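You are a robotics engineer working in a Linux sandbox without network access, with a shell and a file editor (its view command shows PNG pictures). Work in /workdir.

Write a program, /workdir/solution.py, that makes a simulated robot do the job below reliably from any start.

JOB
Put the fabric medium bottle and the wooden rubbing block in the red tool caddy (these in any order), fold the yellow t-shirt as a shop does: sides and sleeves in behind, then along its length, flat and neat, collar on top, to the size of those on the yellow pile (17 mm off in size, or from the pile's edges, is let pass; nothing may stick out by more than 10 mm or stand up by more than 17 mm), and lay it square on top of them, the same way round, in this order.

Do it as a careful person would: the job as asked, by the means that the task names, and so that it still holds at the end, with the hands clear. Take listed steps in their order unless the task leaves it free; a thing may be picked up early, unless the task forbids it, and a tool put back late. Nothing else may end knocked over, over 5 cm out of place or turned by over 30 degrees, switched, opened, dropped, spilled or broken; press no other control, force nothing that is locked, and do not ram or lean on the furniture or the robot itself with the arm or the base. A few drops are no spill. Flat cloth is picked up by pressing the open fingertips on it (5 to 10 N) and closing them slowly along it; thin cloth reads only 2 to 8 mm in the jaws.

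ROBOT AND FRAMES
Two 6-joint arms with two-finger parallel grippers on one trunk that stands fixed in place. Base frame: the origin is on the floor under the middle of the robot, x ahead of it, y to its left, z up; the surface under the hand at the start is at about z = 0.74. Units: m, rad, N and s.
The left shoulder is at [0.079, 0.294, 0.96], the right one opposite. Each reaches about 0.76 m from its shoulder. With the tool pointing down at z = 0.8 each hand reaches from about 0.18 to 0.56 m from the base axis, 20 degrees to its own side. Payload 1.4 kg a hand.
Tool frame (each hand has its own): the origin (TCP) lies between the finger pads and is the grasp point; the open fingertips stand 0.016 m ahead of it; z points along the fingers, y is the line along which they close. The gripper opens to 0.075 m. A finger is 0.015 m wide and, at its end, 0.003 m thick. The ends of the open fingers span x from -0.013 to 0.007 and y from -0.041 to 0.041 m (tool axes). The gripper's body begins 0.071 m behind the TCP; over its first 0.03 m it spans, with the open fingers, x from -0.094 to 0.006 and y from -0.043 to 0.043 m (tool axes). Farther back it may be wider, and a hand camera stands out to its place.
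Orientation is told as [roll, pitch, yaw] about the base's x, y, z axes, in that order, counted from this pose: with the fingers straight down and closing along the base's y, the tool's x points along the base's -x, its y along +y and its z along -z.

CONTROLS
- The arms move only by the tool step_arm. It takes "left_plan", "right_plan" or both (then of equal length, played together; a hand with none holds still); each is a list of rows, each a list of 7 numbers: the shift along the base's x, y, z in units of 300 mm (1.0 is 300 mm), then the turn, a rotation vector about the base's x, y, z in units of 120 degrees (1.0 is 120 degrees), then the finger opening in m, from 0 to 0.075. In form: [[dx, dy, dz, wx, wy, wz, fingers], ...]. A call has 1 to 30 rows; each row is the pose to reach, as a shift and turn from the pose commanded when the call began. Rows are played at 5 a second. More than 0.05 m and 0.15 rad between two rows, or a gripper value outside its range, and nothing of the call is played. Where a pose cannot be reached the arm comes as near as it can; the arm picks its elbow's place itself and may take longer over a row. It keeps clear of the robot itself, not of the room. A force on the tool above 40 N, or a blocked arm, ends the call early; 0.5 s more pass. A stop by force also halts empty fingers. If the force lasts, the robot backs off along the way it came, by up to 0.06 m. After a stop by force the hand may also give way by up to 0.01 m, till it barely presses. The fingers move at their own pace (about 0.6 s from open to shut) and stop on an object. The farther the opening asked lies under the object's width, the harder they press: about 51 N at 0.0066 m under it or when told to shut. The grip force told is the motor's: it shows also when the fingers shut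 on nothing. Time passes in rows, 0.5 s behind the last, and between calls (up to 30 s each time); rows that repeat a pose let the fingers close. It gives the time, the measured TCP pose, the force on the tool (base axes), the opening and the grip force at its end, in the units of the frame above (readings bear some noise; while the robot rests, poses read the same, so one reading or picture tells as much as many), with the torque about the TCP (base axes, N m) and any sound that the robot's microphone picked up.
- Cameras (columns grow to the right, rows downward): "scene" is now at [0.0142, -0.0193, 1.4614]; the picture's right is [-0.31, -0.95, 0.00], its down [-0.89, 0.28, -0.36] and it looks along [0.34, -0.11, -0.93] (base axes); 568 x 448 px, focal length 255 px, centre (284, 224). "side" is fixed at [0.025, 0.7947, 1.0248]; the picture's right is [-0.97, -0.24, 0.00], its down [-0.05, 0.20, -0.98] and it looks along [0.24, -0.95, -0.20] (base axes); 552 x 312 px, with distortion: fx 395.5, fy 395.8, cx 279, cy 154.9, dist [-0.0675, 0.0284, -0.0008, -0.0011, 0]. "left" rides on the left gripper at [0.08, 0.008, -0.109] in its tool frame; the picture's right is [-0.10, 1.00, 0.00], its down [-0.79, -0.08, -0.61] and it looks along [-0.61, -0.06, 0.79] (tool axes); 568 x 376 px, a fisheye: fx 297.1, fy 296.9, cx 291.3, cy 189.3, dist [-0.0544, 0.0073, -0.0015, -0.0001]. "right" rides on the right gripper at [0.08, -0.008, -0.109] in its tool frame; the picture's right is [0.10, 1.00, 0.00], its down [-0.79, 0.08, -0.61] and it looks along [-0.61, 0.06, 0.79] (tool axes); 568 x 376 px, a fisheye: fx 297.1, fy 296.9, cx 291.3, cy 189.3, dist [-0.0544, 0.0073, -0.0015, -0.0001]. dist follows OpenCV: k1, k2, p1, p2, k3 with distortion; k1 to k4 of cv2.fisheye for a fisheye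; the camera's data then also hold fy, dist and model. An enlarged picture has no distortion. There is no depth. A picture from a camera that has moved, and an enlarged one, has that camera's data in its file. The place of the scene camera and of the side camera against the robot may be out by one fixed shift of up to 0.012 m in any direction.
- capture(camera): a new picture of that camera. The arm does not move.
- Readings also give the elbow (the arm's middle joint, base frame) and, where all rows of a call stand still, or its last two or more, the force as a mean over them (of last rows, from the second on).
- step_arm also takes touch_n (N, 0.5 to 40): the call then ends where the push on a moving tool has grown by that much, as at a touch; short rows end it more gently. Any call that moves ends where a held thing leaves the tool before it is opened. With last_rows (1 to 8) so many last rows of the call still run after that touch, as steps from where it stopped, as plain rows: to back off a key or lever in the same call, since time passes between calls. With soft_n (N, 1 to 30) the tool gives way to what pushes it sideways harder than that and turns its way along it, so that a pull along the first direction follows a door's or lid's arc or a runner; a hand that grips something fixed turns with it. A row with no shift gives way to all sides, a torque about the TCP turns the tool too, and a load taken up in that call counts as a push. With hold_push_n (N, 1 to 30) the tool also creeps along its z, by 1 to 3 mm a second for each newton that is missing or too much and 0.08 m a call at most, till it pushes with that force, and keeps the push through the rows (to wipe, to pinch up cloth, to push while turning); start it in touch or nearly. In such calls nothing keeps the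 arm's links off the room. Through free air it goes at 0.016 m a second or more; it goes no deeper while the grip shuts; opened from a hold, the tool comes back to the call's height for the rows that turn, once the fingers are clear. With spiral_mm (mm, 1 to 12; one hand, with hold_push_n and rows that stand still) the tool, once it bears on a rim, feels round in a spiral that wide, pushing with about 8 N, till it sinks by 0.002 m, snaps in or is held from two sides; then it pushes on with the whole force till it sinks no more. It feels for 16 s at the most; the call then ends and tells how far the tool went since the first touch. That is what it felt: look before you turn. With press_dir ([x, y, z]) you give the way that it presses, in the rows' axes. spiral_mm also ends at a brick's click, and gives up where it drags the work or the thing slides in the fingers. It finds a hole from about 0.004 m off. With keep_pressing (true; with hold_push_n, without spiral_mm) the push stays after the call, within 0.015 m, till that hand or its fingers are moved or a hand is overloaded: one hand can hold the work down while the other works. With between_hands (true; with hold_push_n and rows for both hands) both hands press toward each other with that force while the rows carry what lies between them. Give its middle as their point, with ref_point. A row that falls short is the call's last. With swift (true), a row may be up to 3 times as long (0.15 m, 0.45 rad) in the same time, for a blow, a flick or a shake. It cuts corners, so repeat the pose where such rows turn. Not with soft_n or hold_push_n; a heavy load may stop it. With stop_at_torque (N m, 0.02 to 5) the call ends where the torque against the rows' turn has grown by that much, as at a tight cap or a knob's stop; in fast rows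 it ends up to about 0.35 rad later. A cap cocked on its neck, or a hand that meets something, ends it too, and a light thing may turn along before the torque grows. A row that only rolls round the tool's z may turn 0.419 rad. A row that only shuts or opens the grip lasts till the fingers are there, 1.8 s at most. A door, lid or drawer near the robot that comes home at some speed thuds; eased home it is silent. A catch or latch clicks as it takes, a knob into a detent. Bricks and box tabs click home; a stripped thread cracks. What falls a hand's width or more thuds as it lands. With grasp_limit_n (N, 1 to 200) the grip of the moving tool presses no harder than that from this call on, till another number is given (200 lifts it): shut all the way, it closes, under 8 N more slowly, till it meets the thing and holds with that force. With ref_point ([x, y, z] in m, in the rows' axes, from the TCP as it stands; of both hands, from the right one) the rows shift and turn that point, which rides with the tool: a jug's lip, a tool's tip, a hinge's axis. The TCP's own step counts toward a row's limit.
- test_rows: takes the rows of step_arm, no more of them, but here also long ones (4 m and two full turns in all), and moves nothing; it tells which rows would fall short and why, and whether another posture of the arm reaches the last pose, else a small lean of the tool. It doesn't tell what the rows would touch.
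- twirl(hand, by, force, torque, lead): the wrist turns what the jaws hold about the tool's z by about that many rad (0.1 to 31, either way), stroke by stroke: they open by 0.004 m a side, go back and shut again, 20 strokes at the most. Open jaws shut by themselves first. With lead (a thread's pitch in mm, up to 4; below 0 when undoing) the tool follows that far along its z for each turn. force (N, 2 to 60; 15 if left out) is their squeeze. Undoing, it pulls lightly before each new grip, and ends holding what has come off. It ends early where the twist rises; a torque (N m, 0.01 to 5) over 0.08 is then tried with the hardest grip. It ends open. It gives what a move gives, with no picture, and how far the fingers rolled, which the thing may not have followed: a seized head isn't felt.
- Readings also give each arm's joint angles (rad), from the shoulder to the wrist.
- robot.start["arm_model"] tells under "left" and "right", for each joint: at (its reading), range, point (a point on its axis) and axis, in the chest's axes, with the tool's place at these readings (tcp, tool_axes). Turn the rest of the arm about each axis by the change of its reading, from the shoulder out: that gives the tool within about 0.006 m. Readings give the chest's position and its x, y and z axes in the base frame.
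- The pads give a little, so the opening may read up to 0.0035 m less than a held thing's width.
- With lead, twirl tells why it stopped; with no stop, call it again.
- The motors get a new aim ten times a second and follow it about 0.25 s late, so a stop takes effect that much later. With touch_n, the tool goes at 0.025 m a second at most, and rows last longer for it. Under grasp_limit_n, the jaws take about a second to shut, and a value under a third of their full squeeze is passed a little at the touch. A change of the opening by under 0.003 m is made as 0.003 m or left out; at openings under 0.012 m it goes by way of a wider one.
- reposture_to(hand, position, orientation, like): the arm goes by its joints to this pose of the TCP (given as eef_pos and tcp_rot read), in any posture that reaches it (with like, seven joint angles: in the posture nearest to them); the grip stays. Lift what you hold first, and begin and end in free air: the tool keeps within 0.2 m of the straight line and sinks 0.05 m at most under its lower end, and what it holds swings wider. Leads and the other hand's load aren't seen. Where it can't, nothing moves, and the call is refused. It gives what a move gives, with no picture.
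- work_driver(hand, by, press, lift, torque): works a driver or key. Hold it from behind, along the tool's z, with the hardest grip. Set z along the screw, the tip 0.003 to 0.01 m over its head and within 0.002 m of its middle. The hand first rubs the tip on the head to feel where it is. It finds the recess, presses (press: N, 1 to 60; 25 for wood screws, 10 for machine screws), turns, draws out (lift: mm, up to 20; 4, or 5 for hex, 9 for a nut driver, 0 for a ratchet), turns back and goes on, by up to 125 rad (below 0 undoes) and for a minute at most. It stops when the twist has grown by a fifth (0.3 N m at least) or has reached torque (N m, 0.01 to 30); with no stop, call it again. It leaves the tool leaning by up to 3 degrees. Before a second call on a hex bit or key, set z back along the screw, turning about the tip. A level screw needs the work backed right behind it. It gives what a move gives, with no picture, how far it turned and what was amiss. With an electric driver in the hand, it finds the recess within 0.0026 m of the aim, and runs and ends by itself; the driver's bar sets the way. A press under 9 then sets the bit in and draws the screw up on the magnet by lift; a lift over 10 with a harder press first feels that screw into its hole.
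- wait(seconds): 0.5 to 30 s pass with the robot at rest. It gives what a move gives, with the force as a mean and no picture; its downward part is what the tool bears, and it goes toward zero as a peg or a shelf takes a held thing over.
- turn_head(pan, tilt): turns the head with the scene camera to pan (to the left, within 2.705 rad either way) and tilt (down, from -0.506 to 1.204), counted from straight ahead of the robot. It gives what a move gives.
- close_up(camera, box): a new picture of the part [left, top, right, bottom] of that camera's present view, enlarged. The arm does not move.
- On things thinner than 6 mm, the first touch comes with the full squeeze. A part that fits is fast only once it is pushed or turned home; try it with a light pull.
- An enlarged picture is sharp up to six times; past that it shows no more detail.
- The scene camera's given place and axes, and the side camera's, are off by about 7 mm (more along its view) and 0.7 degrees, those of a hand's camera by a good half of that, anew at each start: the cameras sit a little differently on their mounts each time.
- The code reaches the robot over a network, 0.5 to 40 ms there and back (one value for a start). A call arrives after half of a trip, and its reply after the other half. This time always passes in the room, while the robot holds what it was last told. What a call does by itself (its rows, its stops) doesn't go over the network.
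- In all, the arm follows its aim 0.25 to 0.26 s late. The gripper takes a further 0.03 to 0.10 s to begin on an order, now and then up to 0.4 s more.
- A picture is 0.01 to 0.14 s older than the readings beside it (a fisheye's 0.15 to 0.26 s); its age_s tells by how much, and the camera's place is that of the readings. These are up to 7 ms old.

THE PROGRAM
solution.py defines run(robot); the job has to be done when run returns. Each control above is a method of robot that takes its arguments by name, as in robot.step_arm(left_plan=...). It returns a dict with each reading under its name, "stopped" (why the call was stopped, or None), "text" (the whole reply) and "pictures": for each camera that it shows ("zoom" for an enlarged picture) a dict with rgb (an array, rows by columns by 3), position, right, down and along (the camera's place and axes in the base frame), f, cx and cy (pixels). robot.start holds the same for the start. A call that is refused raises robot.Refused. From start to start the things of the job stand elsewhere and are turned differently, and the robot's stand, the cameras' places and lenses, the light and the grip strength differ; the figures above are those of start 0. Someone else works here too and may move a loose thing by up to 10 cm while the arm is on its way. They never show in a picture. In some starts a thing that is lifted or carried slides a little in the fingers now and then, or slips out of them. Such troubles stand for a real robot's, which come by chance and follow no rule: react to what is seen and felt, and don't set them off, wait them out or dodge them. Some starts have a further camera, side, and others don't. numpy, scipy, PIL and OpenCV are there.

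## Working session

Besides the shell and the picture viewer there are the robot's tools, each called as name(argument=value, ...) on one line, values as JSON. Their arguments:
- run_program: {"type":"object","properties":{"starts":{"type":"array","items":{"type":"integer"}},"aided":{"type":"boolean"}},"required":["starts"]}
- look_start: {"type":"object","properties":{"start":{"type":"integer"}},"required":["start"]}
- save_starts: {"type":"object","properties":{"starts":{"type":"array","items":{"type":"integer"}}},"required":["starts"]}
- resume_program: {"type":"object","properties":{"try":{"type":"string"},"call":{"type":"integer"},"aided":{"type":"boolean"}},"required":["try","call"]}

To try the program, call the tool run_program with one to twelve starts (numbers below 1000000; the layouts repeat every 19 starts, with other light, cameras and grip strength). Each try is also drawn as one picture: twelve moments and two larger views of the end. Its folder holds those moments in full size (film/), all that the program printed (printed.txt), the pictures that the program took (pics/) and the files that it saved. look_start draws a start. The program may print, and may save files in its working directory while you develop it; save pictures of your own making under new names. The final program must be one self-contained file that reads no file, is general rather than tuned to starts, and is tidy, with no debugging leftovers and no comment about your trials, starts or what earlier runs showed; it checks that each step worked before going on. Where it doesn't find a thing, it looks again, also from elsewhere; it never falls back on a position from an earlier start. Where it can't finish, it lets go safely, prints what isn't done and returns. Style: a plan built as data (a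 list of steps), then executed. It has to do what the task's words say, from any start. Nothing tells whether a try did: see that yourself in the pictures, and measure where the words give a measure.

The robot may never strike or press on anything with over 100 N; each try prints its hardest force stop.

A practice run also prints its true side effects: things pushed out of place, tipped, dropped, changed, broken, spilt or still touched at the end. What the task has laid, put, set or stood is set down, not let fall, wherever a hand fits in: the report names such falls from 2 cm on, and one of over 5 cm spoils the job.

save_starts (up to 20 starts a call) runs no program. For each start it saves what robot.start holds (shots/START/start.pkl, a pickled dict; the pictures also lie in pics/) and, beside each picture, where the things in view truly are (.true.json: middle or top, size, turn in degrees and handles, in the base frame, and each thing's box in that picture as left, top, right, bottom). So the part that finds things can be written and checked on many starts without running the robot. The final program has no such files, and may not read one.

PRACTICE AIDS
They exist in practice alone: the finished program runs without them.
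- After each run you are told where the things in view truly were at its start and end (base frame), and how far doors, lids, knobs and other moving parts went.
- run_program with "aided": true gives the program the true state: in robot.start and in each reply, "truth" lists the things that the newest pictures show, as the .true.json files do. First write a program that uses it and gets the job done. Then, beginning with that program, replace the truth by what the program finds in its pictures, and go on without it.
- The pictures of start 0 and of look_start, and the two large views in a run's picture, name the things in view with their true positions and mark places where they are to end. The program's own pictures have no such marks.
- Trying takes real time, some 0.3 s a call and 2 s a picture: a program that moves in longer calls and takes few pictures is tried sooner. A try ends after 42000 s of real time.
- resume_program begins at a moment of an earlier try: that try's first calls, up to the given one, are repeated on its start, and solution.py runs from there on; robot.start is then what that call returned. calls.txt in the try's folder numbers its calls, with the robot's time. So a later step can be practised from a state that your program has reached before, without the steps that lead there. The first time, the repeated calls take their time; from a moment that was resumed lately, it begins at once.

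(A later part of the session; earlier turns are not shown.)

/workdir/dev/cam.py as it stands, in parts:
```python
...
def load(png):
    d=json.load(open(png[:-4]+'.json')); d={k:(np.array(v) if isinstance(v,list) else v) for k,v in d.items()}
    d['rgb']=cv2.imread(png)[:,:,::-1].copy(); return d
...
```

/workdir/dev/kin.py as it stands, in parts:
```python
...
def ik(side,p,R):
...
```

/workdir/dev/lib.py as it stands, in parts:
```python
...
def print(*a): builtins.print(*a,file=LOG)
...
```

run_program(starts=[0,1,2,3], aided=true)

```text
start 0: the program ran to its end; ended at 7 s after 71 calls; force stops 0; side effects: none; picture: runs/012_start0/film.png
truly, at the start (base frame, m): fabric medium bottle middle [0.211, 0.114, 0.79], turned -95.0 degrees; tool caddy top [0.348, 0.245, 0.744], turned -90.0 degrees; wooden rubbing block middle [0.313, 0.108, 0.757], turned -74.0 degrees; yellow t-shirt middle [0.424, -0.14, 0.742], its own corners (two of the hem, then the upper outer ends) [[0.193, 0.027, 0.742], [0.193, -0.306, 0.742], [0.539, -0.392, 0.743], [0.539, 0.112, 0.743]], the middle of its top edge [0.627, -0.14, 0.742], 100% lying open; red tool caddy middle [0.348, 0.245, 0.76], turned -90.0 degrees
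truly, at the end (base frame, m): fabric medium bottle middle [0.211, 0.114, 0.79], turned -95.0 degrees; tool caddy top [0.348, 0.245, 0.744], turned -90.0 degrees; wooden rubbing block middle [0.313, 0.108, 0.757], turned -74.0 degrees; yellow t-shirt middle [0.424, -0.14, 0.742], its own corners (two of the hem, then the upper outer ends) [[0.193, 0.027, 0.742], [0.193, -0.306, 0.742], [0.539, -0.392, 0.743], [0.539, 0.112, 0.743]], the middle of its top edge [0.627, -0.14, 0.742], 100% lying open; red tool caddy middle [0.348, 0.245, 0.76], turned -90.0 degrees

start 1: the program ran to its end; ended at 5 s after 60 calls; force stops 0; side effects: none; picture: runs/012_start1/film.png
truly, at the start (base frame, m): fabric medium bottle middle [0.267, 0.031, 0.79], turned -107.0 degrees; tool caddy top [0.398, 0.195, 0.744], turned -90.0 degrees; wooden rubbing block middle [0.437, 0.059, 0.757], turned -46.0 degrees; yellow t-shirt middle [0.474, -0.19, 0.742], its own corners (two of the hem, then the upper outer ends) [[0.243, -0.023, 0.742], [0.243, -0.356, 0.742], [0.589, -0.442, 0.743], [0.589, 0.062, 0.743]], the middle of its top edge [0.677, -0.19, 0.742], 100% lying open; red tool caddy middle [0.398, 0.195, 0.76], turned -90.0 degrees
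truly, at the end (base frame, m): fabric medium bottle middle [0.267, 0.031, 0.79], turned -107.0 degrees; tool caddy top [0.398, 0.195, 0.744], turned -90.0 degrees; wooden rubbing block middle [0.437, 0.059, 0.757], turned -46.0 degrees; yellow t-shirt middle [0.474, -0.19, 0.742], its own corners (two of the hem, then the upper outer ends) [[0.243, -0.023, 0.742], [0.243, -0.356, 0.742], [0.589, -0.442, 0.743], [0.589, 0.062, 0.743]], the middle of its top edge [0.677, -0.19, 0.742], 100% lying open; red tool caddy middle [0.398, 0.195, 0.76], turned -90.0 degrees

start 2: the program ran to its end; ended at 7 s after 71 calls; force stops 0; side effects: none; picture: runs/012_start2/film.png
truly, at the start (base frame, m): fabric medium bottle middle [0.3, -0.044, 0.79], turned -109.0 degrees; tool caddy top [0.448, 0.095, 0.744], turned -90.0 degrees; wooden rubbing block middle [0.458, -0.025, 0.757], turned -112.0 degrees; yellow t-shirt middle [0.524, -0.29, 0.742], its own corners (two of the hem, then the upper outer ends) [[0.293, -0.123, 0.742], [0.293, -0.456, 0.742], [0.639, -0.542, 0.743], [0.639, -0.038, 0.743]], the middle of its top edge [0.727, -0.29, 0.742], 100% lying open; red tool caddy middle [0.448, 0.095, 0.76], turned -90.0 degrees
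truly, at the end (base frame, m): fabric medium bottle middle [0.3, -0.044, 0.79], turned -109.0 degrees; tool caddy top [0.448, 0.095, 0.744], turned -90.0 degrees; wooden rubbing block middle [0.458, -0.025, 0.757], turned -112.0 degrees; yellow t-shirt middle [0.524, -0.29, 0.742], its own corners (two of the hem, then the upper outer ends) [[0.293, -0.123, 0.742], [0.293, -0.456, 0.742], [0.639, -0.542, 0.743], [0.639, -0.038, 0.743]], the middle of its top edge [0.727, -0.29, 0.742], 100% lying open; title plaque middle [0.568, 0.575, 0.767], turned -90.0 degrees

start 3: the program ran to its end; ended at 4 s after 63 calls; force stops 0; side effects: none; picture: runs/012_start3/film.png
truly, at the start (base frame, m): fabric medium bottle middle [0.197, 0.044, 0.79], turned -120.0 degrees; tool caddy top [0.348, 0.195, 0.744], turned -90.0 degrees; wooden rubbing block middle [0.294, 0.024, 0.757], turned -115.0 degrees; yellow t-shirt middle [0.424, -0.19, 0.742], its own corners (two of the hem, then the upper outer ends) [[0.193, -0.023, 0.742], [0.193, -0.356, 0.742], [0.539, -0.442, 0.743], [0.539, 0.062, 0.743]], the middle of its top edge [0.627, -0.19, 0.742], 100% lying open; red tool caddy middle [0.348, 0.195, 0.76], turned -90.0 degrees; folded yellow t-shirt middle [0.321, -0.572, 0.771], turned -76.0 degrees; folded yellow t-shirt middle [0.331, -0.559, 0.75], turned -78.0 degrees
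truly, at the end (base frame, m): fabric medium bottle middle [0.197, 0.044, 0.79], turned -120.0 degrees; tool caddy top [0.348, 0.195, 0.744], turned -90.0 degrees; wooden rubbing block middle [0.294, 0.024, 0.757], turned -115.0 degrees; yellow t-shirt middle [0.424, -0.19, 0.742], its own corners (two of the hem, then the upper outer ends) [[0.193, -0.023, 0.742], [0.193, -0.356, 0.742], [0.539, -0.442, 0.743], [0.539, 0.062, 0.743]], the middle of its top edge [0.627, -0.19, 0.742], 100% lying open; red tool caddy middle [0.348, 0.195, 0.76], turned -90.0 degrees; flank fin middle [0.528, 0.624, 0.771], turned -90.0 degrees; title plaque middle [0.468, 0.675, 0.767], turned -90.0 degrees
```

```bash
cd /workdir && head -c 2500 runs/012_start0/log.txt; echo; head -c 2500 runs/012_start1/log.txt; python3 -c "
import pickle
d=pickle.load(open('runs/012_start0/probe.pkl','rb'))
print(d[0][2]); print(d[1][2])"
```

```text
park t=2.6 rt=6 l p=[0.374  0.4208 1.1152] e=[-6  1 -5] re=[-0.7  1.7  1.3] F=[3.1, 0.3, 4.3] w=0.0751 g=0.0
park t=2.6 rt=6 r p=[ 0.415 -0.364  1.213] e=[-5 -4 -7] re=[ 0.7  2.1 -1.7] F=[2.6, -0.3, 3.1] w=0.0751 g=0.0
0 left hand would fall short: row 11, 12, 13, 14, 15, 16, 17, 18, 19, 20, 21, 22, 23, 24, 25, 26, 27, 28 (row 11: the arm would meet the other arm; short by 0.004 m and 0.0 rad; no clear posture reaches the last pose from here)
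1 every row is in reach
2 every row is in reach
3 left hand would fall short: row 19, 20, 21, 22, 23, 24, 25, 26, 27, 28 (row 19: the arm would meet the other arm; short by 0.006 m and 0.0 rad; no clear posture reaches the last pose from here; it does with the tool turned by [-0.262, -0.017, 0.0] rad about the base axes)
4 every row is in reach
5 left hand would fall short: row 22, 23, 24, 25, 26, 27, 28 (row 22: the arm would meet the other arm; short by 0.007 m and 0.0 rad; another posture of the arm reaches the last pose)
6 left hand would fall short: row 19, 20, 21, 22, 23, 24, 25, 26, 27, 28 (row 19: the arm would meet the other arm; short by 0.009 m and 0.0 rad; no clear posture reaches the last pose from here; it does with the tool turned by [-0.262, 0.017, 0.0] rad about the base axes)
7 left hand would fall short: row 26, 27, 28 (row 26: the arm would meet the other arm; short by 0.007 m and 0.0 rad; no clear posture reaches the last pose from here; it does with the tool turned by [-0.209, -0.14, 0.07] rad about the base axes)
8 left hand would fall short: row 12, 13, 14, 15, 16, 17, 18, 19, 20, 21, 22, 23, 24, 25, 26, 27, 28 (row 12: joint 4 at its end (1 is at the shoulder); short by 0.01 m and 0.0 rad; no clear posture reaches the last pose from here)
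9 left hand would fall short: row 23, 24, 25, 26, 27, 28 (row 23: the arm would meet the other arm; short by 0.007 m and 0.0 rad; another posture of the arm reaches the last pose)
10 left hand would fall short: row 17, 18, 19, 20, 21, 22, 23, 24, 25, 26, 27, 28 (row 17: the arm would meet the other arm; short by 0.006 m and 0.0 rad; no clear posture reaches the last pose from here; it does with the tool turned by [-0.244, 0.017, -0.07] rad about the base axes)
11 left hand would fall short: row 26, 27, 28 (row 26: the arm would meet the other arm; short by 0.009 m and 0.0 rad; another posture of the arm reaches the last pose)
12 left hand would fall short: row 23, 24, 25, 26, 27, 28 (row 23: the arm would meet the other arm; short by 0.006 m and 0.0 rad; anot
park t=2.6 rt=5 l p=[0.3752 0.4217 1.114 ] e=[-5  2 -6] re=[-0.7  2.   1.5] F=[-2.4, -1.1, -4.3] w=0.0751 g=0.1
park t=2.6 rt=5 r p=[ 0.4155 -0.3629  1.2101] e=[ -4  -3 -10] re=[ 0.6  2.2 -1.6] F=[2.0, 0.5, 3.8] w=0.0751 g=0.1
0 left hand would fall short: row 2, 3, 4, 5, 6, 7, 8, 9, 10, 11, 12, 13, 14, 15, 16, 17, 18, 19, 20, 21, 22, 23, 24, 25, 26, 27, 28 (row 2: the arm is stretched; short by 0.011 m and 0.035 rad; no clear posture reaches the last pose from here)
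1 left hand would fall short: row 18, 19, 20, 21, 22, 23, 24, 25, 26, 27, 28 (row 18: the arm would meet the other arm; short by 0.006 m and 0.0 rad; another posture of the arm reaches the last pose)
3 left hand would fall short: row 27, 28 (row 27: the arm would meet the other arm; short by 0.006 m and 0.0 rad; another posture of the arm reaches the last pose)
4 left hand would fall short: row 23, 24, 25, 26, 27, 28 (row 23: the arm can't take that pose from this posture; short by 0.011 m and 0.0 rad; no clear posture reaches the last pose from here; it does with the tool turned by [-0.192, -0.401, 0.279] rad about the base axes)
5 every row is in reach
6 left hand would fall short: row 22, 23, 24, 25, 26, 27, 28 (row 22: the arm can't take that pose from this posture; short by 0.008 m and 0.0 rad; no clear posture reaches the last pose from here; it does with the tool turned by [-0.349, -0.349, 0.175] rad about the base axes)
7 every row is in reach
8 left hand would fall short: row 23, 24, 25, 26, 27, 28 (row 23: the arm is stretched; short by 0.01 m and 0.0 rad; no clear posture reaches the last pose from here; it does with the tool turned by [-0.052, -0.297, 0.419] rad about the base axes)
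9 every row is in reach
10 every row is in reach
11 every row is in reach
12 left hand would fall short: row 21, 22, 23, 24, 25, 26, 27, 28 (row 21: the arm would meet the other arm; short by 0.01 m and 0.0 rad; another posture of the arm reaches the last pose)
13 left hand would fall short: row 13, 14, 15, 16, 17, 18, 19, 20, 21, 22, 23, 24, 25, 26, 27, 28 (row 13: the arm can't take that pose from this posture; short by 0.007 m and 0.0 rad; no clear posture reaches the last pose from here)
14 left hand would fall short: row 16, 17, 18, 19, 20, 21, 22, 23, 24, 25, 26, 27, 28 (row 16: the arm would meet the other arm; short by 0.008 m and 0.0 rad; another posture of the arm reaches the last pose)
15 left hand would fall short: row 16, 17, 18, 19, 20, 21, 22, 23, 24, 25, 26, 27, 28 (row 16: the arm wouldleft hand would fall short: row 11, 12, 13, 14, 15, 16, 17, 18, 19, 20, 21, 22, 23, 24, 25, 26, 27, 28 (row 11: the arm would meet the other arm; short by 0.004 m and 0.0 rad; no clear posture reaches the last pose from here)
every row is in reach
```

```bash
cd /workdir/dev && cat > an5.py <<'E'
import pickle,re,numpy as np
from kin import *
TIP=np.array([-0.003,0,0.016])
def skel(side,tip,R,n=6):
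    s=1 if side=='left' else -1
    p=tip-R@TIP
    q,slack,m=ik(side,p,R)
    base=np.array([0.06,0.3*s,0.96]); az=-s*q[0]; e=np.array([np.cos(az),np.sin(az),0]); z=np.array([0,0,1.])
    sh=base+0.02*e; el=sh+0.264*(np.sin(q[1])*e+np.cos(q[1])*z)
    a=q[1]+q[2]; d=np.sin(a)*e+np.cos(a)*z; up=-np.cos(a)*e+np.sin(a)*z
    j4=el+0.245*d+0.06*up; fa=el+0.06*up
    w=p+R@np.array([-0.044,0,-0.1663]); body=p+R@np.array([-0.044,0,-0.09])
    pts=[sh,el,fa,j4,w,body]
    return np.vstack([np.linspace(a,b,max(2,int(np.linalg.norm(b-a)/0.02))) for a,b in zip(pts,pts[1:])]),slack,m
if __name__=='__main__':
  np.set_printoptions(precision=3,suppress=True)
  for s in (0,2,1,3):
    hit=[];free=[];other=[]
    for L,R,t in pickle.load(open(f'../runs/012_start{s}/probe.pkl','rb')):
        B,_,_=skel('right',*R[0][:2])
        m=re.search(r'\(row (\d+): ([^;]*); short by ([\d.]+)',t)
        if 'right hand' in t: print(t[:50],re.findall(r'right hand.*?\((.*?);',t)); continue
        k=int(m.group(1))-1 if m else len(L)-1
        A,sl,mg=skel('left',*L[k][:2]); D=np.linalg.norm(A[:,None]-B,axis=2); d=D.min()
        if m and 'other arm' in m.group(2): hit.append(d+float(m.group(3))*0.8)
        elif m: other.append((m.group(2)[:12],round(sl,3),round(mg,2),round(d,3)))
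        else: free.append(d)
    print(s,'hit',np.sort(hit));print('free',np.sort(free)[:8]);print(other)
E
python3 an5.py
```

```text
0 hit [0.092 0.104 0.105 0.118 0.118 0.12  0.123 0.123 0.125 0.125 0.125 0.125
 0.127 0.127 0.127 0.128 0.129 0.13  0.131 0.133 0.133 0.133 0.134 0.139
 0.139 0.141 0.141 0.144 0.145 0.146 0.147 0.148 0.149 0.15  0.153 0.155
 0.156 0.16  0.161 0.161 0.165 0.18 ]
free [0.097 0.129 0.143 0.143 0.15  0.151 0.154 0.155]
[('joint 4 at i', np.float64(-0.009), -0.08, np.float64(0.145)), ('the arm woul', np.float64(0.388), 0.17, np.float64(0.394)), ('the arm woul', np.float64(0.263), 0.7, np.float64(0.307)), ('the arm woul', np.float64(0.249), 0.76, np.float64(0.328)), ('the arm woul', np.float64(0.326), 0.43, np.float64(0.365)), ('joint 4 at i', np.float64(-0.007), -0.05, np.float64(0.143)), ('the arm woul', np.float64(0.34), 0.37, np.float64(0.363)), ('joint 4 at i', np.float64(-0.0), -0.23, np.float64(0.148)), ('joint 4 at i', np.float64(-0.012), -0.08, np.float64(0.135)), ('the arm woul', np.float64(0.234), 0.83, np.float64(0.309)), ('the arm woul', np.float64(0.262), 0.7, np.float64(0.332)), ('the arm woul', np.float64(0.305), 0.52, np.float64(0.348)), ('joint 4 at i', np.float64(0.0), -0.19, np.float64(0.168)), ('the arm woul', np.float64(0.332), 0.4, np.float64(0.373)), ('the arm woul', np.float64(0.348), 0.33, np.float64(0.376)), ('the arm woul', np.float64(0.208), 0.95, np.float64(0.267))]
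2 hit [0.093 0.101 0.103 0.11  0.116 0.118 0.118 0.121 0.123 0.125 0.126 0.126
 0.126 0.126 0.127 0.128 0.129 0.129 0.129 0.13  0.13  0.131 0.131 0.133
 0.134 0.134 0.139 0.14  0.144 0.144 0.145 0.146 0.146 0.147 0.148 0.148
 0.148 0.152 0.152 0.153 0.154 0.155 0.162 0.163 0.163 0.164 0.164 0.165
 0.166 0.168 0.17  0.174]
free [0.125 0.157 0.17 ]
[("the arm can'", np.float64(-0.013), 0.13, np.float64(0.099)), ('the arm woul', np.float64(0.268), 0.67, np.float64(0.344)), ('the arm woul', np.float64(0.32), 0.45, np.float64(0.39)), ('the arm woul', np.float64(0.314), 0.48, np.float64(0.342)), ('the arm woul', np.float64(0.283), 0.61, np.float64(0.306)), ('joint 4 at i', np.float64(-0.003), -0.22, np.float64(0.137)), ('the arm woul', np.float64(0.386), 0.18, np.float64(0.381)), ('the arm woul', np.float64(0.264), 0.69, np.float64(0.305)), ('the arm woul', np.float64(0.363), 0.27, np.float64(0.403)), ("the arm can'", np.float64(-0.011), 0.21, np.float64(0.093)), ('the arm woul', np.float64(0.126), 1.0, np.float64(0.233)), ("the arm can'", np.float64(-0.012), 0.13, np.float64(0.112)), ('the arm woul', np.float64(0.259), 0.71, np.float64(0.286)), ("the arm can'", np.float64(-0.014), 0.21, np.float64(0.107)), ('the arm woul', np.float64(0.184), 1.07, np.float64(0.244))]
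left hand would fall short: row 14, 15, 16, 17, 18 ['row 1: joint 4 at its end (1 is at the shoulder)']
1 hit [0.062 0.064 0.073 0.076 0.077 0.086 0.095 0.106 0.113 0.115 0.125 0.135]
free [0.061 0.062 0.066 0.074 0.081 0.087 0.088 0.09 ]
[('the arm is s', np.float64(-0.006), 0.21, np.float64(0.385)), ("the arm can'", np.float64(-0.003), 0.21, np.float64(0.102)), ("the arm can'", np.float64(-0.006), 0.21, np.float64(0.07)), ('the arm is s', np.float64(0.001), 0.3, np.float64(0.171)), ("the arm can'", np.float64(0.0), 0.12, np.float64(0.157)), ('the arm is s', np.float64(-0.007), 0.21, np.float64(0.153)), ("the arm can'", np.float64(-0.005), 0.11, np.float64(0.147)), ("the arm can'", np.float64(-0.002), 0.21, np.float64(0.122)), ('the arm is s', np.float64(-0.011), 0.21, np.float64(0.086)), ("the arm can'", np.float64(0.004), 0.23, np.float64(0.301)), ('the arm is s', np.float64(-0.004), 0.21, np.float64(0.135)), ('the arm is s', np.float64(-0.006), 0.21, np.float64(0.102)), ('the arm is s', np.float64(-0.001), 0.21, np.float64(0.199)), ("the arm can'", np.float64(-0.014), 0.21, np.float64(0.311)), ("the arm can'", np.float64(-0.01), 0.14, np.float64(0.062)), ('the arm is s', np.float64(-0.004), 0.21, np.float64(0.205)), ("the arm can'", np.float64(-0.026), 0.21, np.float64(0.284)), ('the arm is s', np.float64(-0.008), 0.21, np.float64(0.099)), ('joint 4 at i', np.float64(-0.038), -0.02, np.float64(0.239)), ('the arm is s', np.float64(-0.001), 0.21, np.float64(0.181)), ("the arm can'", np.float64(-0.038), 0.18, np.float64(0.346)), ("the arm can'", np.float64(-0.011), 0.21, np.float64(0.103)), ('the arm is s', np.float64(-0.007), 0.21, np.float64(0.127)), ("the arm can'", np.float64(0.0), 0.1, np.float64(0.164)), ("the arm can'", np.float64(-0.004), 0.21, np.float64(0.16)),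 ('the arm is s', np.float64(-0.005), 0.21, np.float64(0.156)), ('joint 4 at i', np.float64(0.0), -0.11, np.float64(0.098))]
left hand would fall short: row 3, 4, 5, 6, 7, 8,  ['row 1: joint 4 at its end (1 is at the shoulder)']
3 hit [0.061 0.065 0.068 0.079 0.081 0.085 0.085 0.09  0.097 0.106 0.11 ]
free [0.055 0.064 0.064 0.072 0.089 0.093 0.094 0.097]
[('joint 4 at i', np.float64(-0.001), -0.01, np.float64(0.088)), ('the arm is s', np.float64(-0.003), 0.21, np.float64(0.089)), ("the arm can'", np.float64(-0.023), 0.21, np.float64(0.286)), ("the arm can'", np.float64(-0.022), 0.21, np.float64(0.305)), ("the arm can'", np.float64(-0.003), 0.21, np.float64(0.186)), ('the arm is s', np.float64(-0.002), 0.21, np.float64(0.198)), ("the arm can'", np.float64(-0.005), 0.21, np.float64(0.158)), ('the arm is s', np.float64(-0.0), 0.21, np.float64(0.142)), ('joint 4 at i', np.float64(0.0), 0.07, np.float64(0.212)), ("the arm can'", np.float64(0.007), 0.38, np.float64(0.15)), ('the arm is s', np.float64(0.001), 0.32, np.float64(0.295)), ("the arm can'", np.float64(0.002), 0.36, np.float64(0.122)), ('joint 4 at i', np.float64(-0.003), -0.22, np.float64(0.374)), ('the arm is s', np.float64(-0.01), 0.21, np.float64(0.076)), ("the arm can'", np.float64(0.005), 0.48, np.float64(0.243)), ('the arm is s', np.float64(-0.002), 0.21, np.float64(0.133)), ('the arm is s', np.float64(-0.004), 0.21, np.float64(0.114)), ("the arm can'", np.float64(0.001), 0.29, np.float64(0.095)), ("the arm can'", np.float64(0.002), 0.23, np.float64(0.113)), ('the arm is s', np.float64(-0.004), 0.21, np.float64(0.173)), ('the arm is s', np.float64(-0.012), 0.21, np.float64(0.123)), ("the arm can'", np.float64(-0.001), 0.2, np.float64(0.215)), ("the arm can'", np.float64(-0.001), 0.16, np.float64(0.32)), ("the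 arm can'", np.float64(-0.032), 0.19, np.float64(0.262)), ("the arm can'", np.float64(0.003), 0.19, np.float64(0.096)), ('the arm is s', np.float64(-0.009), 0.21, np.float64(0.091))]
```

```bash
cd /workdir/dev && cat > an6.py <<'E'
import pickle,re,numpy as np
from kin import *
from scipy.optimize import least_squares
TIP=np.array([-0.003,0,0.016])
def parts(side,tip,R):
    s=1 if side=='left' else -1
    p=tip-R@TIP
    q,slack,m=ik(side,p,R)
    base=np.array([0.06,0.3*s,0.96]); az=-s*q[0]; e=np.array([np.cos(az),np.sin(az),0]); z=np.array([0,0,1.])
    sh=base+0.02*e; el=sh+0.264*(np.sin(q[1])*e+np.cos(q[1])*z)
    a=q[1]+q[2]; d=np.sin(a)*e+np.cos(a)*z; up=-np.cos(a)*e+np.sin(a)*z
    j4=el+0.245*d+0.06*up; fa=el+0.06*up
    T=lambda *v:p+R@np.array(v)
    w=T(-0.044,0,-0.1663)
    mid=(sh+el)/2; f2=fa+0.08*d
    segs=[(sh,mid),(mid,el),(el,f2),(f2,j4),(j4,w),(w,T(-.044,0,-.09)),(T(-.044,-.07,-.085),T(-.044,.07,-.085)),(T(.08,0,-.109),T(0,0,-.13)),(T(-.03,0,-.06),T(0,0,0))]
    return [np.linspace(a,b,9) for a,b in segs]
names='up1 up2 elb fore j4w grip rack cam fing'.split()
H=[];F=[]
def dm(A,B): return np.array([[np.linalg.norm(a[:,None]-b,axis=2).min() for b in B] for a in A])
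for s in range(4):
    for L,R,t in pickle.load(open(f'../runs/012_start{s}/probe.pkl','rb')):
        if 'right hand' in t: continue
        B=parts('right',*R[0][:2])
        m=re.search(r'\(row (\d+): ([^;]*); short by ([\d.]+)',t)
        k=int(m.group(1))-1 if m else len(L)-1
        if m and 'other arm' in m.group(2):
            if k>1: H.append(dm(parts('left',L[k][0]+[0,float(m.group(3)),0],L[k][1]),B))
        elif not m or k>1: F.append(dm(parts('left',*L[k-(1 if m else 0)][:2]),B))
H=np.array(H);F=np.array(F)
g=lambda D,r:(D-r[:,None]-r[None]).reshape(len(D),-1)
best=None
for t in range(20):
    r=least_squares(lambda r:np.r_[g(H,r).min(1),np.minimum(g(F,r).min(1),0),0.02*(r-0.03)],np.random.uniform(0.02,0.07,9),loss='soft_l1',f_scale=0.005)
    if best is None or r.cost<best.cost: best=r
r=best.x; np.set_printoptions(precision=3,suppress=True,linewidth=150)
print(dict(zip(names,r.round(3)))); print(np.sort(g(H,r).min(1))); print(np.sort(g(F,r).min(1))[:15])
import collections
print(collections.Counter((names[i//9],names[i%9]) for i in g(H,r).argmin(1)))
E
python3 an6.py
```

```text
{'up1': np.float64(0.089), 'up2': np.float64(0.052), 'elb': np.float64(0.108), 'fore': np.float64(-0.001), 'j4w': np.float64(-0.001), 'grip': np.float64(0.039), 'rack': np.float64(-0.011), 'cam': np.float64(0.026), 'fing': np.float64(0.031)}
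[-0.023 -0.017 -0.017 -0.016 -0.014 -0.014 -0.013 -0.013 -0.013 -0.012 -0.011 -0.011 -0.011 -0.011 -0.01  -0.01  -0.01  -0.01  -0.01  -0.01  -0.009
 -0.009 -0.008 -0.008 -0.008 -0.008 -0.007 -0.006 -0.006 -0.006 -0.006 -0.006 -0.005 -0.005 -0.005 -0.005 -0.004 -0.004 -0.004 -0.004 -0.003 -0.003
 -0.003 -0.003 -0.002 -0.002 -0.001 -0.001 -0.001 -0.001 -0.     0.     0.001  0.001  0.001  0.001  0.001  0.002  0.002  0.002  0.002  0.002  0.003
  0.003  0.003  0.003  0.003  0.003  0.004  0.004  0.004  0.004  0.004  0.005  0.005  0.005  0.006  0.006  0.006  0.006  0.006  0.006  0.007  0.007
  0.008  0.008  0.008  0.008  0.008  0.009  0.009  0.01   0.011  0.011  0.013  0.013  0.013  0.013  0.014  0.014  0.016  0.016  0.016  0.018  0.019
  0.02   0.021  0.022  0.022  0.028  0.028  0.029  0.034  0.037  0.039  0.048  0.057]
[-0.033 -0.024 -0.018 -0.017 -0.015 -0.015 -0.013 -0.011 -0.007 -0.007 -0.005 -0.005 -0.001 -0.001 -0.   ]
Counter({('grip', 'elb'): 76, ('grip', 'grip'): 23, ('rack', 'elb'): 11, ('rack', 'up1'): 4, ('elb', 'elb'): 1, ('grip', 'up1'): 1, ('cam', 'up1'): 1})
```

```bash
cd /workdir/dev && cat > an7.py <<'E'
import pickle,re,numpy as np
from kin import *
TIP=np.array([-0.003,0,0.016])
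rows=[]
for s in (0,2):
    for L,R,t in pickle.load(open(f'../runs/012_start{s}/probe.pkl','rb')):
        m=re.search(r'\(row (\d+): ([^;]*); short by ([\d.]+)',t)
        if not m or 'other arm' not in m.group(2) or int(m.group(1))<3: continue
        p,Rl,_=L[int(m.group(1))-1]; p=p+[0,float(m.group(3)),0]
        pr,Rr,_=R[0]; w=pr+Rr@np.array([-0.041,0,-0.182]); az=np.arctan2(w[1]+0.3,w[0]-0.06); n=np.array([-np.sin(az),np.cos(az),0])
        lat=lambda q:(q-[0.06,-0.3,0])@n
        rows.append((p[2],np.degrees(np.arcsin(-Rl[:,2]@n)),lat(p),lat(p+Rl@[-0.041,0,-0.11]),lat(p+Rl@[-0.041,0,-0.182]),lat(p+Rl@[-0.041,0,-0.256]),p[0],ik('right',pr-Rr@TIP,Rr)[1]))
np.set_printoptions(precision=3,suppress=True,linewidth=150,threshold=10000)
print('z lean tip body wrist j4 x slackR'); print(np.array(sorted(rows)))
E
python3 an7.py
```

```text
z lean tip body wrist j4 x slackR
[[ 0.745  0.     0.081  0.059  0.059  0.059  0.217  0.064]
 [ 0.745  0.     0.12   0.099  0.099  0.099  0.217  0.013]
 [ 0.745  0.     0.123  0.112  0.112  0.112  0.312  0.015]
 [ 0.745  0.     0.124  0.109  0.109  0.109  0.277  0.016]
 [ 0.745  0.     0.127  0.117  0.117  0.117  0.295  0.013]
 [ 0.745  0.     0.134  0.117  0.117  0.117  0.332  0.014]
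 [ 0.745  8.325  0.097  0.098  0.108  0.119  0.303  0.012]
 [ 0.745  8.401  0.131  0.121  0.132  0.143  0.295  0.013]
 [ 0.745  8.9    0.109  0.102  0.113  0.125  0.325  0.012]
 [ 0.745  9.155  0.105  0.1    0.112  0.124  0.276  0.014]
 [ 0.745  9.554  0.087  0.088  0.1    0.112  0.302  0.014]
 [ 0.78   0.     0.111  0.102  0.102  0.102  0.262  0.012]
 [ 0.78   0.     0.117  0.102  0.102  0.102  0.269  0.014]
 [ 0.78   0.     0.134  0.121  0.121  0.121  0.322  0.014]
 [ 0.78   0.     0.142  0.122  0.122  0.122  0.273  0.013]
 [ 0.78   0.     0.15   0.131  0.131  0.131  0.311  0.014]
 [ 0.78   0.     0.152  0.127  0.127  0.127  0.308  0.015]
 [ 0.78   9.225  0.142  0.135  0.146  0.158  0.274  0.012]
 [ 0.78   9.66   0.077  0.089  0.101  0.113  0.253  0.013]
 [ 0.78   9.72   0.097  0.104  0.116  0.128  0.277  0.013]
 [ 0.78   9.872  0.113  0.108  0.12   0.133  0.243  0.016]
 [ 0.78   9.999  0.049  0.059  0.071  0.084  0.226  0.047]
 [ 0.78  19.177  0.075  0.09   0.114  0.138  0.225  0.023]
 [ 0.78  19.531  0.094  0.109  0.133  0.158  0.294  0.014]
 [ 0.78  29.059  0.028  0.076  0.111  0.147  0.283  0.013]
 [ 0.78  29.524 -0.016  0.026  0.061  0.098  0.309  0.014]
 [ 0.78  29.747  0.026  0.069  0.105  0.142  0.311  0.016]
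 [ 0.78  33.796  0.024  0.078  0.118  0.16   0.329  0.012]
 [ 0.78  39.693 -0.046  0.022  0.068  0.115  0.308  0.016]
 [ 0.78  39.894 -0.028  0.033  0.079  0.127  0.289  0.014]
 [ 0.85   0.     0.122  0.111  0.111  0.111  0.233  0.048]
 [ 0.85   0.     0.134  0.128  0.128  0.128  0.228  0.029]
 [ 0.85   0.     0.137  0.125  0.125  0.125  0.295  0.014]
 [ 0.85   0.     0.137  0.128  0.128  0.128  0.298  0.016]
 [ 0.85   0.     0.138  0.122  0.122  0.122  0.303  0.013]
 [ 0.85   0.     0.142  0.126  0.126  0.126  0.299  0.015]
 [ 0.85   0.     0.142  0.125  0.125  0.125  0.284  0.015]
 [ 0.85   0.     0.144  0.129  0.129  0.129  0.299  0.015]
 [ 0.85   0.     0.145  0.121  0.121  0.121  0.291  0.014]
 [ 0.85   0.     0.145  0.127  0.127  0.127  0.256  0.013]
 [ 0.85   0.     0.149  0.129  0.129  0.129  0.305  0.015]
 [ 0.85   0.     0.151  0.13   0.13   0.13   0.234  0.015]
 [ 0.85   0.     0.156  0.131  0.131  0.131  0.299  0.013]
 [ 0.85   0.     0.162  0.137  0.137  0.137  0.215  0.015]
 [ 0.85   7.052  0.133  0.142  0.151  0.16   0.285  0.013]
 [ 0.85   7.699  0.145  0.147  0.157  0.167  0.277  0.015]
 [ 0.85   8.674  0.124  0.119  0.13   0.141  0.334  0.015]
 [ 0.85   9.928  0.124  0.129  0.141  0.154  0.238  0.017]
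 [ 0.85  14.008  0.099  0.115  0.133  0.151  0.266  0.032]
 [ 0.85  14.541  0.095  0.115  0.133  0.152  0.218  0.012]
 [ 0.85  15.965  0.132  0.146  0.166  0.186  0.327  0.012]
 [ 0.85  17.594  0.123  0.137  0.159  0.182  0.326  0.015]
 [ 0.85  18.236  0.107  0.122  0.144  0.167  0.251  0.012]
 [ 0.85  18.315  0.102  0.119  0.142  0.165  0.22   0.015]
 [ 0.85  18.842  0.09   0.114  0.137  0.161  0.256  0.013]
 [ 0.85  18.855  0.061  0.089  0.112  0.136  0.327  0.013]
 [ 0.85  18.912  0.104  0.126  0.15   0.174  0.326  0.015]
 [ 0.85  19.078  0.115  0.134  0.158  0.182  0.322  0.012]
 [ 0.85  19.19   0.101  0.121  0.145  0.169  0.266  0.013]
 [ 0.85  19.577  0.09   0.118  0.142  0.167  0.238  0.014]
 [ 0.85  19.797  0.083  0.104  0.128  0.153  0.333  0.013]
 [ 0.85  19.817  0.094  0.119  0.144  0.169  0.252  0.016]
 [ 0.85  25.201  0.083  0.117  0.147  0.179  0.324  0.013]
 [ 0.85  27.919  0.058  0.104  0.138  0.173  0.271  0.013]
 [ 0.85  28.2    0.052  0.092  0.126  0.161  0.256  0.012]
 [ 0.85  28.551  0.023  0.067  0.101  0.137  0.27   0.013]
 [ 0.85  28.822  0.055  0.1    0.134  0.17   0.263  0.015]
 [ 0.85  30.431  0.053  0.099  0.135  0.173  0.276  0.014]
 [ 0.85  35.925  0.049  0.101  0.143  0.186  0.309  0.014]
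 [ 0.85  36.404  0.029  0.089  0.132  0.176  0.257  0.013]
 [ 0.85  39.94   0.006  0.073  0.119  0.167  0.294  0.014]
 [ 0.92   0.     0.147  0.132  0.132  0.132  0.321  0.014]
 [ 0.92   0.     0.163  0.146  0.146  0.146  0.251  0.016]
 [ 0.92   0.     0.171  0.152  0.152  0.152  0.248  0.015]
 [ 0.92   0.     0.178  0.165  0.165  0.165  0.254  0.014]
 [ 0.92   0.     0.183  0.165  0.165  0.165  0.24   0.016]
 [ 0.92   8.479  0.171  0.164  0.175  0.186  0.239  0.014]
 [ 0.92   9.756  0.127  0.121  0.133  0.145  0.291  0.015]
 [ 0.92   9.814  0.127  0.13   0.142  0.155  0.291  0.014]
 [ 0.92  11.596  0.137  0.151  0.166  0.181  0.288  0.014]
 [ 0.92  16.351  0.114  0.134  0.154  0.175  0.225  0.013]
 [ 0.92  17.599  0.101  0.134  0.156  0.178  0.247  0.013]
 [ 0.92  18.877  0.124  0.144  0.167  0.191  0.307  0.012]
 [ 0.92  19.751  0.096  0.117  0.142  0.167  0.321  0.012]
 [ 0.92  19.784  0.112  0.138  0.163  0.188  0.296  0.013]
 [ 0.92  20.     0.108  0.135  0.16   0.185  0.231  0.016]
 [ 0.92  23.035  0.089  0.126  0.154  0.183  0.26   0.016]
 [ 0.92  24.306  0.114  0.146  0.175  0.206  0.281  0.016]
 [ 0.92  27.151  0.088  0.117  0.15   0.184  0.217  0.013]
 [ 0.92  27.175  0.103  0.137  0.17   0.204  0.259  0.013]
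 [ 0.92  27.349  0.09   0.132  0.166  0.2    0.277  0.013]
 [ 0.92  37.228  0.047  0.101  0.144  0.189  0.233  0.016]
 [ 0.92  37.671  0.054  0.101  0.145  0.19   0.244  0.016]
 [ 0.92  38.306  0.03   0.095  0.14   0.186  0.239  0.029]]
```

```bash
cd /workdir/dev && cat > kv.py <<'E'
import numpy as np
from scipy.spatial.transform import Rotation as Rot
D=np.radians
DOWN=np.diag([-1.,1.,-1.])
LO=np.array([-2.583,-1.536,0.035,-1.536,0.035,-2.059]);HI=np.array([3.019,2.059,3.054,1.536,3.107,2.059])
SH=dict(left=np.array([0.06,0.3,0.96]),right=np.array([0.06,-0.3,0.96]))
WR=np.array([-0.041,0,-0.1823])
def att(yaw,pitch=0,roll=0):
    y,p,r=np.broadcast_arrays(yaw,pitch,roll)
    return (Rot.from_euler('ZXY',np.stack([y,r,-p],-1).reshape(-1,3),degrees=True).as_matrix()@DOWN).reshape(y.shape+(3,3))
def ikv(h,tip,R):
    s=1 if h=='left' else -1
    w=tip+R@WR-SH[h]
    az=np.arctan2(w[...,1],w[...,0]); r=np.hypot(w[...,0],w[...,1])-0.02
    M=R@DOWN; c,sn=np.cos(az)[...,None],np.sin(az)[...,None]
    m0=c*M[...,0,:]+sn*M[...,1,:]; m1=-sn*M[...,0,:]+c*M[...,1,:]
    a=np.arctan2(m0[...,2],M[...,2,2]); b=-np.arcsin(np.clip(m1[...,2],-1,1)); cc=np.arctan2(m1[...,0],m1[...,1])
    r4=r+0.074*np.sin(a); z4=w[...,2]+0.074*np.cos(a)
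    L1=0.264;L2=np.hypot(0.245,0.06);d=np.hypot(r4,z4)
    e=np.arccos(np.clip((d*d-L1*L1-L2*L2)/(2*L1*L2),-1,1))
    q2=np.arctan2(r4,z4)-np.arctan2(L2*np.sin(e),L1+L2*np.cos(e)); q3=e+np.arctan2(0.06,0.245)
    q=np.stack([-s*az,q2,q3,a+np.pi-q2-q3,np.pi/2+s*b,s*cc],-1)
    return L1+L2-d,np.minimum(q-LO,HI-q),q
def okv(h,tip,R,slack=0.01,m=0.05):
    s,g,q=ikv(h,np.asarray(tip,float),R); return (s>slack)&(g.min(-1)>m)
if __name__=='__main__':
    np.set_printoptions(precision=3,suppress=True,linewidth=170)
    P,Rl=np.meshgrid(np.arange(-70,76,5),np.arange(-60,61,5),indexing='ij')
    def best(h,p,yaw,pp=0,pr=0,lim=None):
        R=att(yaw,P,Rl); k=okv(h,p,R)
        if lim is not None: k&=lim
        c=np.where(k,(P-pp)**2+(Rl-pr)**2,1e9); i=np.unravel_index(c.argmin(),c.shape)
        return '%3d/%3d'%(P[i],Rl[i]) if k.any() else '   -   '
    print('L yaw-90, z=1.0 pitch/roll; rows x, cols y'); ys=np.arange(-0.16,-0.37,-0.03); print('    ',ys)
    for z in (1.0,0.9,0.80):
      print('z',z)
      for x in {1.0:(.42,.46,.5,.54,.58),0.9:(.34,.38,.42,.46),0.8:(.22,.26,.3,.34)}[z]: print(x,' '.join(best('left',[x,y,z],-90,20) for y in ys))
    for yaw,pp in((90,20),(76,20),(104,20),(-90,-15),(-76,-15),(-104,-15)):
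      ys=np.arange(-0.1,-0.5,-0.05); print('R yaw',yaw,ys)
      for x,z in((.45,.745),(.52,.745),(.5,1.0),(.4,.9),(.3,.8),(.24,.8)): print(x,z,' '.join(best('right',[x,y,z],yaw,pp) for y in ys))
    print('push'); ys=np.arange(-0.15,-0.62,-0.05); print(ys)
    for yaw,pp in((-90,45),(-104,45),(-76,45),(-90,35)):
      for x in (.3,.35,.4,.45,.53): print(yaw,x,' '.join(best('right',[x,y,.75],yaw,pp,lim=Rl==0) for y in ys))
E
python3 kv.py
```

```text
L yaw-90, z=1.0 pitch/roll; rows x, cols y
     [-0.16 -0.19 -0.22 -0.25 -0.28 -0.31 -0.34]
z 1.0
0.42  35/ 20  40/ 20  45/ 20  55/ 15  55/ 25  60/ 30  60/ 45
0.46  40/ 20  50/ 15  45/ 30  60/ 20  60/ 30  70/ 30  70/ 50
0.5  45/ 25  45/ 30  50/ 35  55/ 40  60/ 45  70/ 50    -   
0.54  50/ 30  45/ 40  55/ 40  60/ 45  55/ 60    -       -   
0.58  50/ 40  45/ 50  50/ 55  60/ 60    -       -       -   
z 0.9
0.34  20/  5  30/  0  30/ 10  40/  5  40/ 15  50/ 10  55/ 15
0.38  30/  0  30/ 10  35/ 10  35/ 20  45/ 15  50/ 20  60/ 15
0.42  30/ 10  35/ 10  35/ 20  45/ 15  45/ 25  50/ 30  60/ 30
0.46  40/  5  35/ 20  40/ 20  45/ 25  50/ 30  55/ 35  60/ 45
z 0.8
0.22  20/  0  20/  0  20/  0  25/  0  30/  0  35/  5  40/ 10
0.26  20/  0  20/  0  20/  0  25/  5  30/  5  40/  0  45/  5
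0.3  20/  0  20/  0  25/  0  30/  0  35/  5  40/ 10  45/ 15
0.34  20/  0  20/  5  25/  5  30/ 10  40/  5  45/ 10  50/ 15
R yaw 90 [-0.1  -0.15 -0.2  -0.25 -0.3  -0.35 -0.4  -0.45]
0.45 0.745  20/  0  20/  0  20/  0  20/  0  20/  0  20/  0  20/  0  15/  0
0.52 0.745  20/  0  20/  0  20/  0  20/  0  20/  0  20/  0  20/  0  20/  0
0.5 1.0  20/-10  20/-10  20/-10  20/-10  20/-10  10/-10  20/-15  10/-15
0.4 0.9  20/  0  20/  0  20/  0  20/  0  20/  0  20/  0  20/  0  15/  5
0.3 0.8  20/  0  20/  0  20/  0  20/  0  20/  0  20/  0  15/  0   5/ 10
0.24 0.8  20/  0  20/  0  20/  0  20/  0  20/  0  20/  0  10/  5   0/ 15
R yaw 76 [-0.1  -0.15 -0.2  -0.25 -0.3  -0.35 -0.4  -0.45]
0.45 0.745  20/  0  20/  0  20/  0  20/  0  20/  0  20/  0  20/  0  20/  0
0.52 0.745  20/  0  20/  0  20/  0  20/  0  20/  0  20/  0  20/  0  20/  0
0.5 1.0  25/ -5  20/ -5  20/ -5  20/ -5  25/ -5  20/-10  20/-10  20/-15
0.4 0.9  20/  0  20/  0  20/  0  20/  0  20/  0  20/  0  20/  0  20/  0
0.3 0.8  20/  0  20/  0  20/  0  20/  0  20/  0  20/  0  20/  0  20/  0
0.24 0.8  20/  0  20/  0  20/  0  20/  0  20/  0  20/  0  20/  0  10/  0
R yaw 104 [-0.1  -0.15 -0.2  -0.25 -0.3  -0.35 -0.4  -0.45]
0.45 0.745  20/  0  20/  0  20/  0  20/  0  20/  0  15/  0  10/ 10   0/ 20
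0.52 0.745  20/  0  20/  0  20/  0  20/  0  20/  0  20/  0  10/  5   0/ 15
0.5 1.0  30/-10  20/-15  15/-10  10/-10  10/-10  15/-15   0/-10 -15/  0
0.4 0.9  20/  0  20/  0  20/  0  20/  0  20/  0  15/  0   5/ 10  -5/ 20
0.3 0.8  20/  0  20/  0  20/  0  20/  0  20/  0  10/  0   0/ 10 -10/ 25
0.24 0.8  20/  0  20/  0  20/  0  20/  0  20/  0  10/  5  -5/ 10  -5/ 35
R yaw -90 [-0.1  -0.15 -0.2  -0.25 -0.3  -0.35 -0.4  -0.45]
0.45 0.745 -15/  0 -15/  0 -15/  0 -15/  0 -15/  0 -15/  0 -15/  0 -15/  0
0.52 0.745 -15/  0 -15/  0 -15/  0 -15/  0 -15/  0 -15/  0 -15/  0 -15/  5
0.5 1.0 -15/  5 -15/  5 -20/  5 -15/ 10 -15/ 10  -5/ 10 -15/ 15  -5/ 15
0.4 0.9 -15/  0 -15/  0 -15/  0 -15/  0 -15/  0 -15/  0 -15/  0 -15/  0
0.3 0.8 -20/  0 -15/  0 -15/  0 -15/  0 -15/  0 -15/  0 -15/  0 -15/  0
0.24 0.8 -30/ -5 -15/  0 -15/  0 -15/  0 -15/  0 -15/  0 -15/  0 -15/  0
R yaw -76 [-0.1  -0.15 -0.2  -0.25 -0.3  -0.35 -0.4  -0.45]
0.45 0.745 -15/  0 -15/  0 -15/  0 -15/  0 -15/  0 -15/  0 -15/  0 -15/  0
0.52 0.745 -15/  0 -15/  0 -15/  0 -15/  0 -15/  0 -15/  0 -15/  5 -10/  5
0.5 1.0 -15/ 10 -15/ 10 -10/ 10  -5/ 10 -15/ 15  -5/ 15 -10/ 20  -5/ 20
0.4 0.9 -15/  0 -15/  0 -15/  0 -15/  0 -15/  0 -15/  0 -15/  0 -15/  0
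0.3 0.8 -15/  0 -15/  0 -15/  0 -15/  0 -15/  0 -15/  0 -15/  0 -15/  0
0.24 0.8 -15/  0 -15/  0 -15/  0 -15/  0 -15/  0 -15/  0 -15/  0 -15/  0
R yaw -104 [-0.1  -0.15 -0.2  -0.25 -0.3  -0.35 -0.4  -0.45]
0.45 0.745 -20/-30 -15/  0 -15/  0 -15/  0 -15/  0 -15/  0 -15/  0 -15/  0
0.52 0.745 -25/-25 -15/  0 -15/  0 -15/  0 -15/  0 -15/  0 -15/  0 -15/  0
0.5 1.0 -40/ 25 -15/  0 -20/  0 -15/  5 -15/  5 -15/ 10 -15/ 10 -15/ 15
0.4 0.9 -25/-35 -20/  0 -15/  0 -15/  0 -15/  0 -15/  0 -15/  0 -15/  0
0.3 0.8 -15/-45 -25/-10 -15/  0 -15/  0 -15/  0 -15/  0 -15/  0 -15/  0
0.24 0.8 -15/-50 -30/-10 -15/  0 -15/  0 -15/  0 -15/  0 -15/  0 -15/  0
push
[-0.15 -0.2  -0.25 -0.3  -0.35 -0.4  -0.45 -0.5  -0.55 -0.6 ]
-90 0.3   0/  0  15/  0  25/  0  40/  0  45/  0  45/  0  45/  0  45/  0  45/  0  45/  0
-90 0.35   5/  0  20/  0  30/  0  40/  0  45/  0  45/  0  45/  0  45/  0  45/  0  45/  0
-90 0.4  10/  0  25/  0  35/  0  45/  0  45/  0  45/  0  45/  0  45/  0  45/  0  45/  0
-90 0.45  15/  0  30/  0  40/  0  45/  0  45/  0  45/  0  45/  0  45/  0  45/  0  45/  0
-90 0.53  25/  0  35/  0  45/  0  45/  0  45/  0  45/  0  45/  0  45/  0  45/  0  45/  0
-104 0.3 -30/  0 -10/  0  10/  0  25/  0  35/  0  45/  0  45/  0  45/  0  45/  0  45/  0
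-104 0.35 -25/  0  -5/  0  10/  0  25/  0  35/  0  45/  0  45/  0  45/  0  45/  0  45/  0
-104 0.4 -20/  0   0/  0  15/  0  25/  0  40/  0  45/  0  45/  0  45/  0  45/  0  45/  0
-104 0.45 -15/  0   0/  0  15/  0  30/  0  40/  0  45/  0  45/  0  45/  0  45/  0  45/  0
-104 0.53 -10/  0   5/  0  20/  0  30/  0  40/  0  45/  0  45/  0  45/  0  45/  0  45/  0
-76 0.3  20/  0  30/  0  40/  0  45/  0  45/  0  45/  0  45/  0  45/  0  45/  0  45/  0
-76 0.35  25/  0  35/  0  45/  0  45/  0  45/  0  45/  0  45/  0  45/  0  45/  0  45/  0
-76 0.4  35/  0  45/  0  45/  0  45/  0  45/  0  45/  0  45/  0  45/  0  45/  0  45/  0
-76 0.45  40/  0  45/  0  45/  0  45/  0  45/  0  45/  0  45/  0  45/  0  45/  0  45/  0
-76 0.53  40/  0  45/  0  45/  0  45/  0  45/  0  45/  0  45/  0  45/  0  45/  0  45/  0
-90 0.3   0/  0  15/  0  25/  0  35/  0  35/  0  35/  0  35/  0  35/  0  35/  0  35/  0
-90 0.35   5/  0  20/  0  30/  0  35/  0  35/  0  35/  0  35/  0  35/  0  35/  0  35/  0
-90 0.4  10/  0  25/  0  35/  0  35/  0  35/  0  35/  0  35/  0  35/  0  35/  0  35/  0
-90 0.45  15/  0  30/  0  35/  0  35/  0  35/  0  35/  0  35/  0  35/  0  35/  0  35/  0
-90 0.53  25/  0  35/  0  35/  0  35/  0  35/  0  35/  0  35/  0  35/  0  35/  0  35/  0
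```

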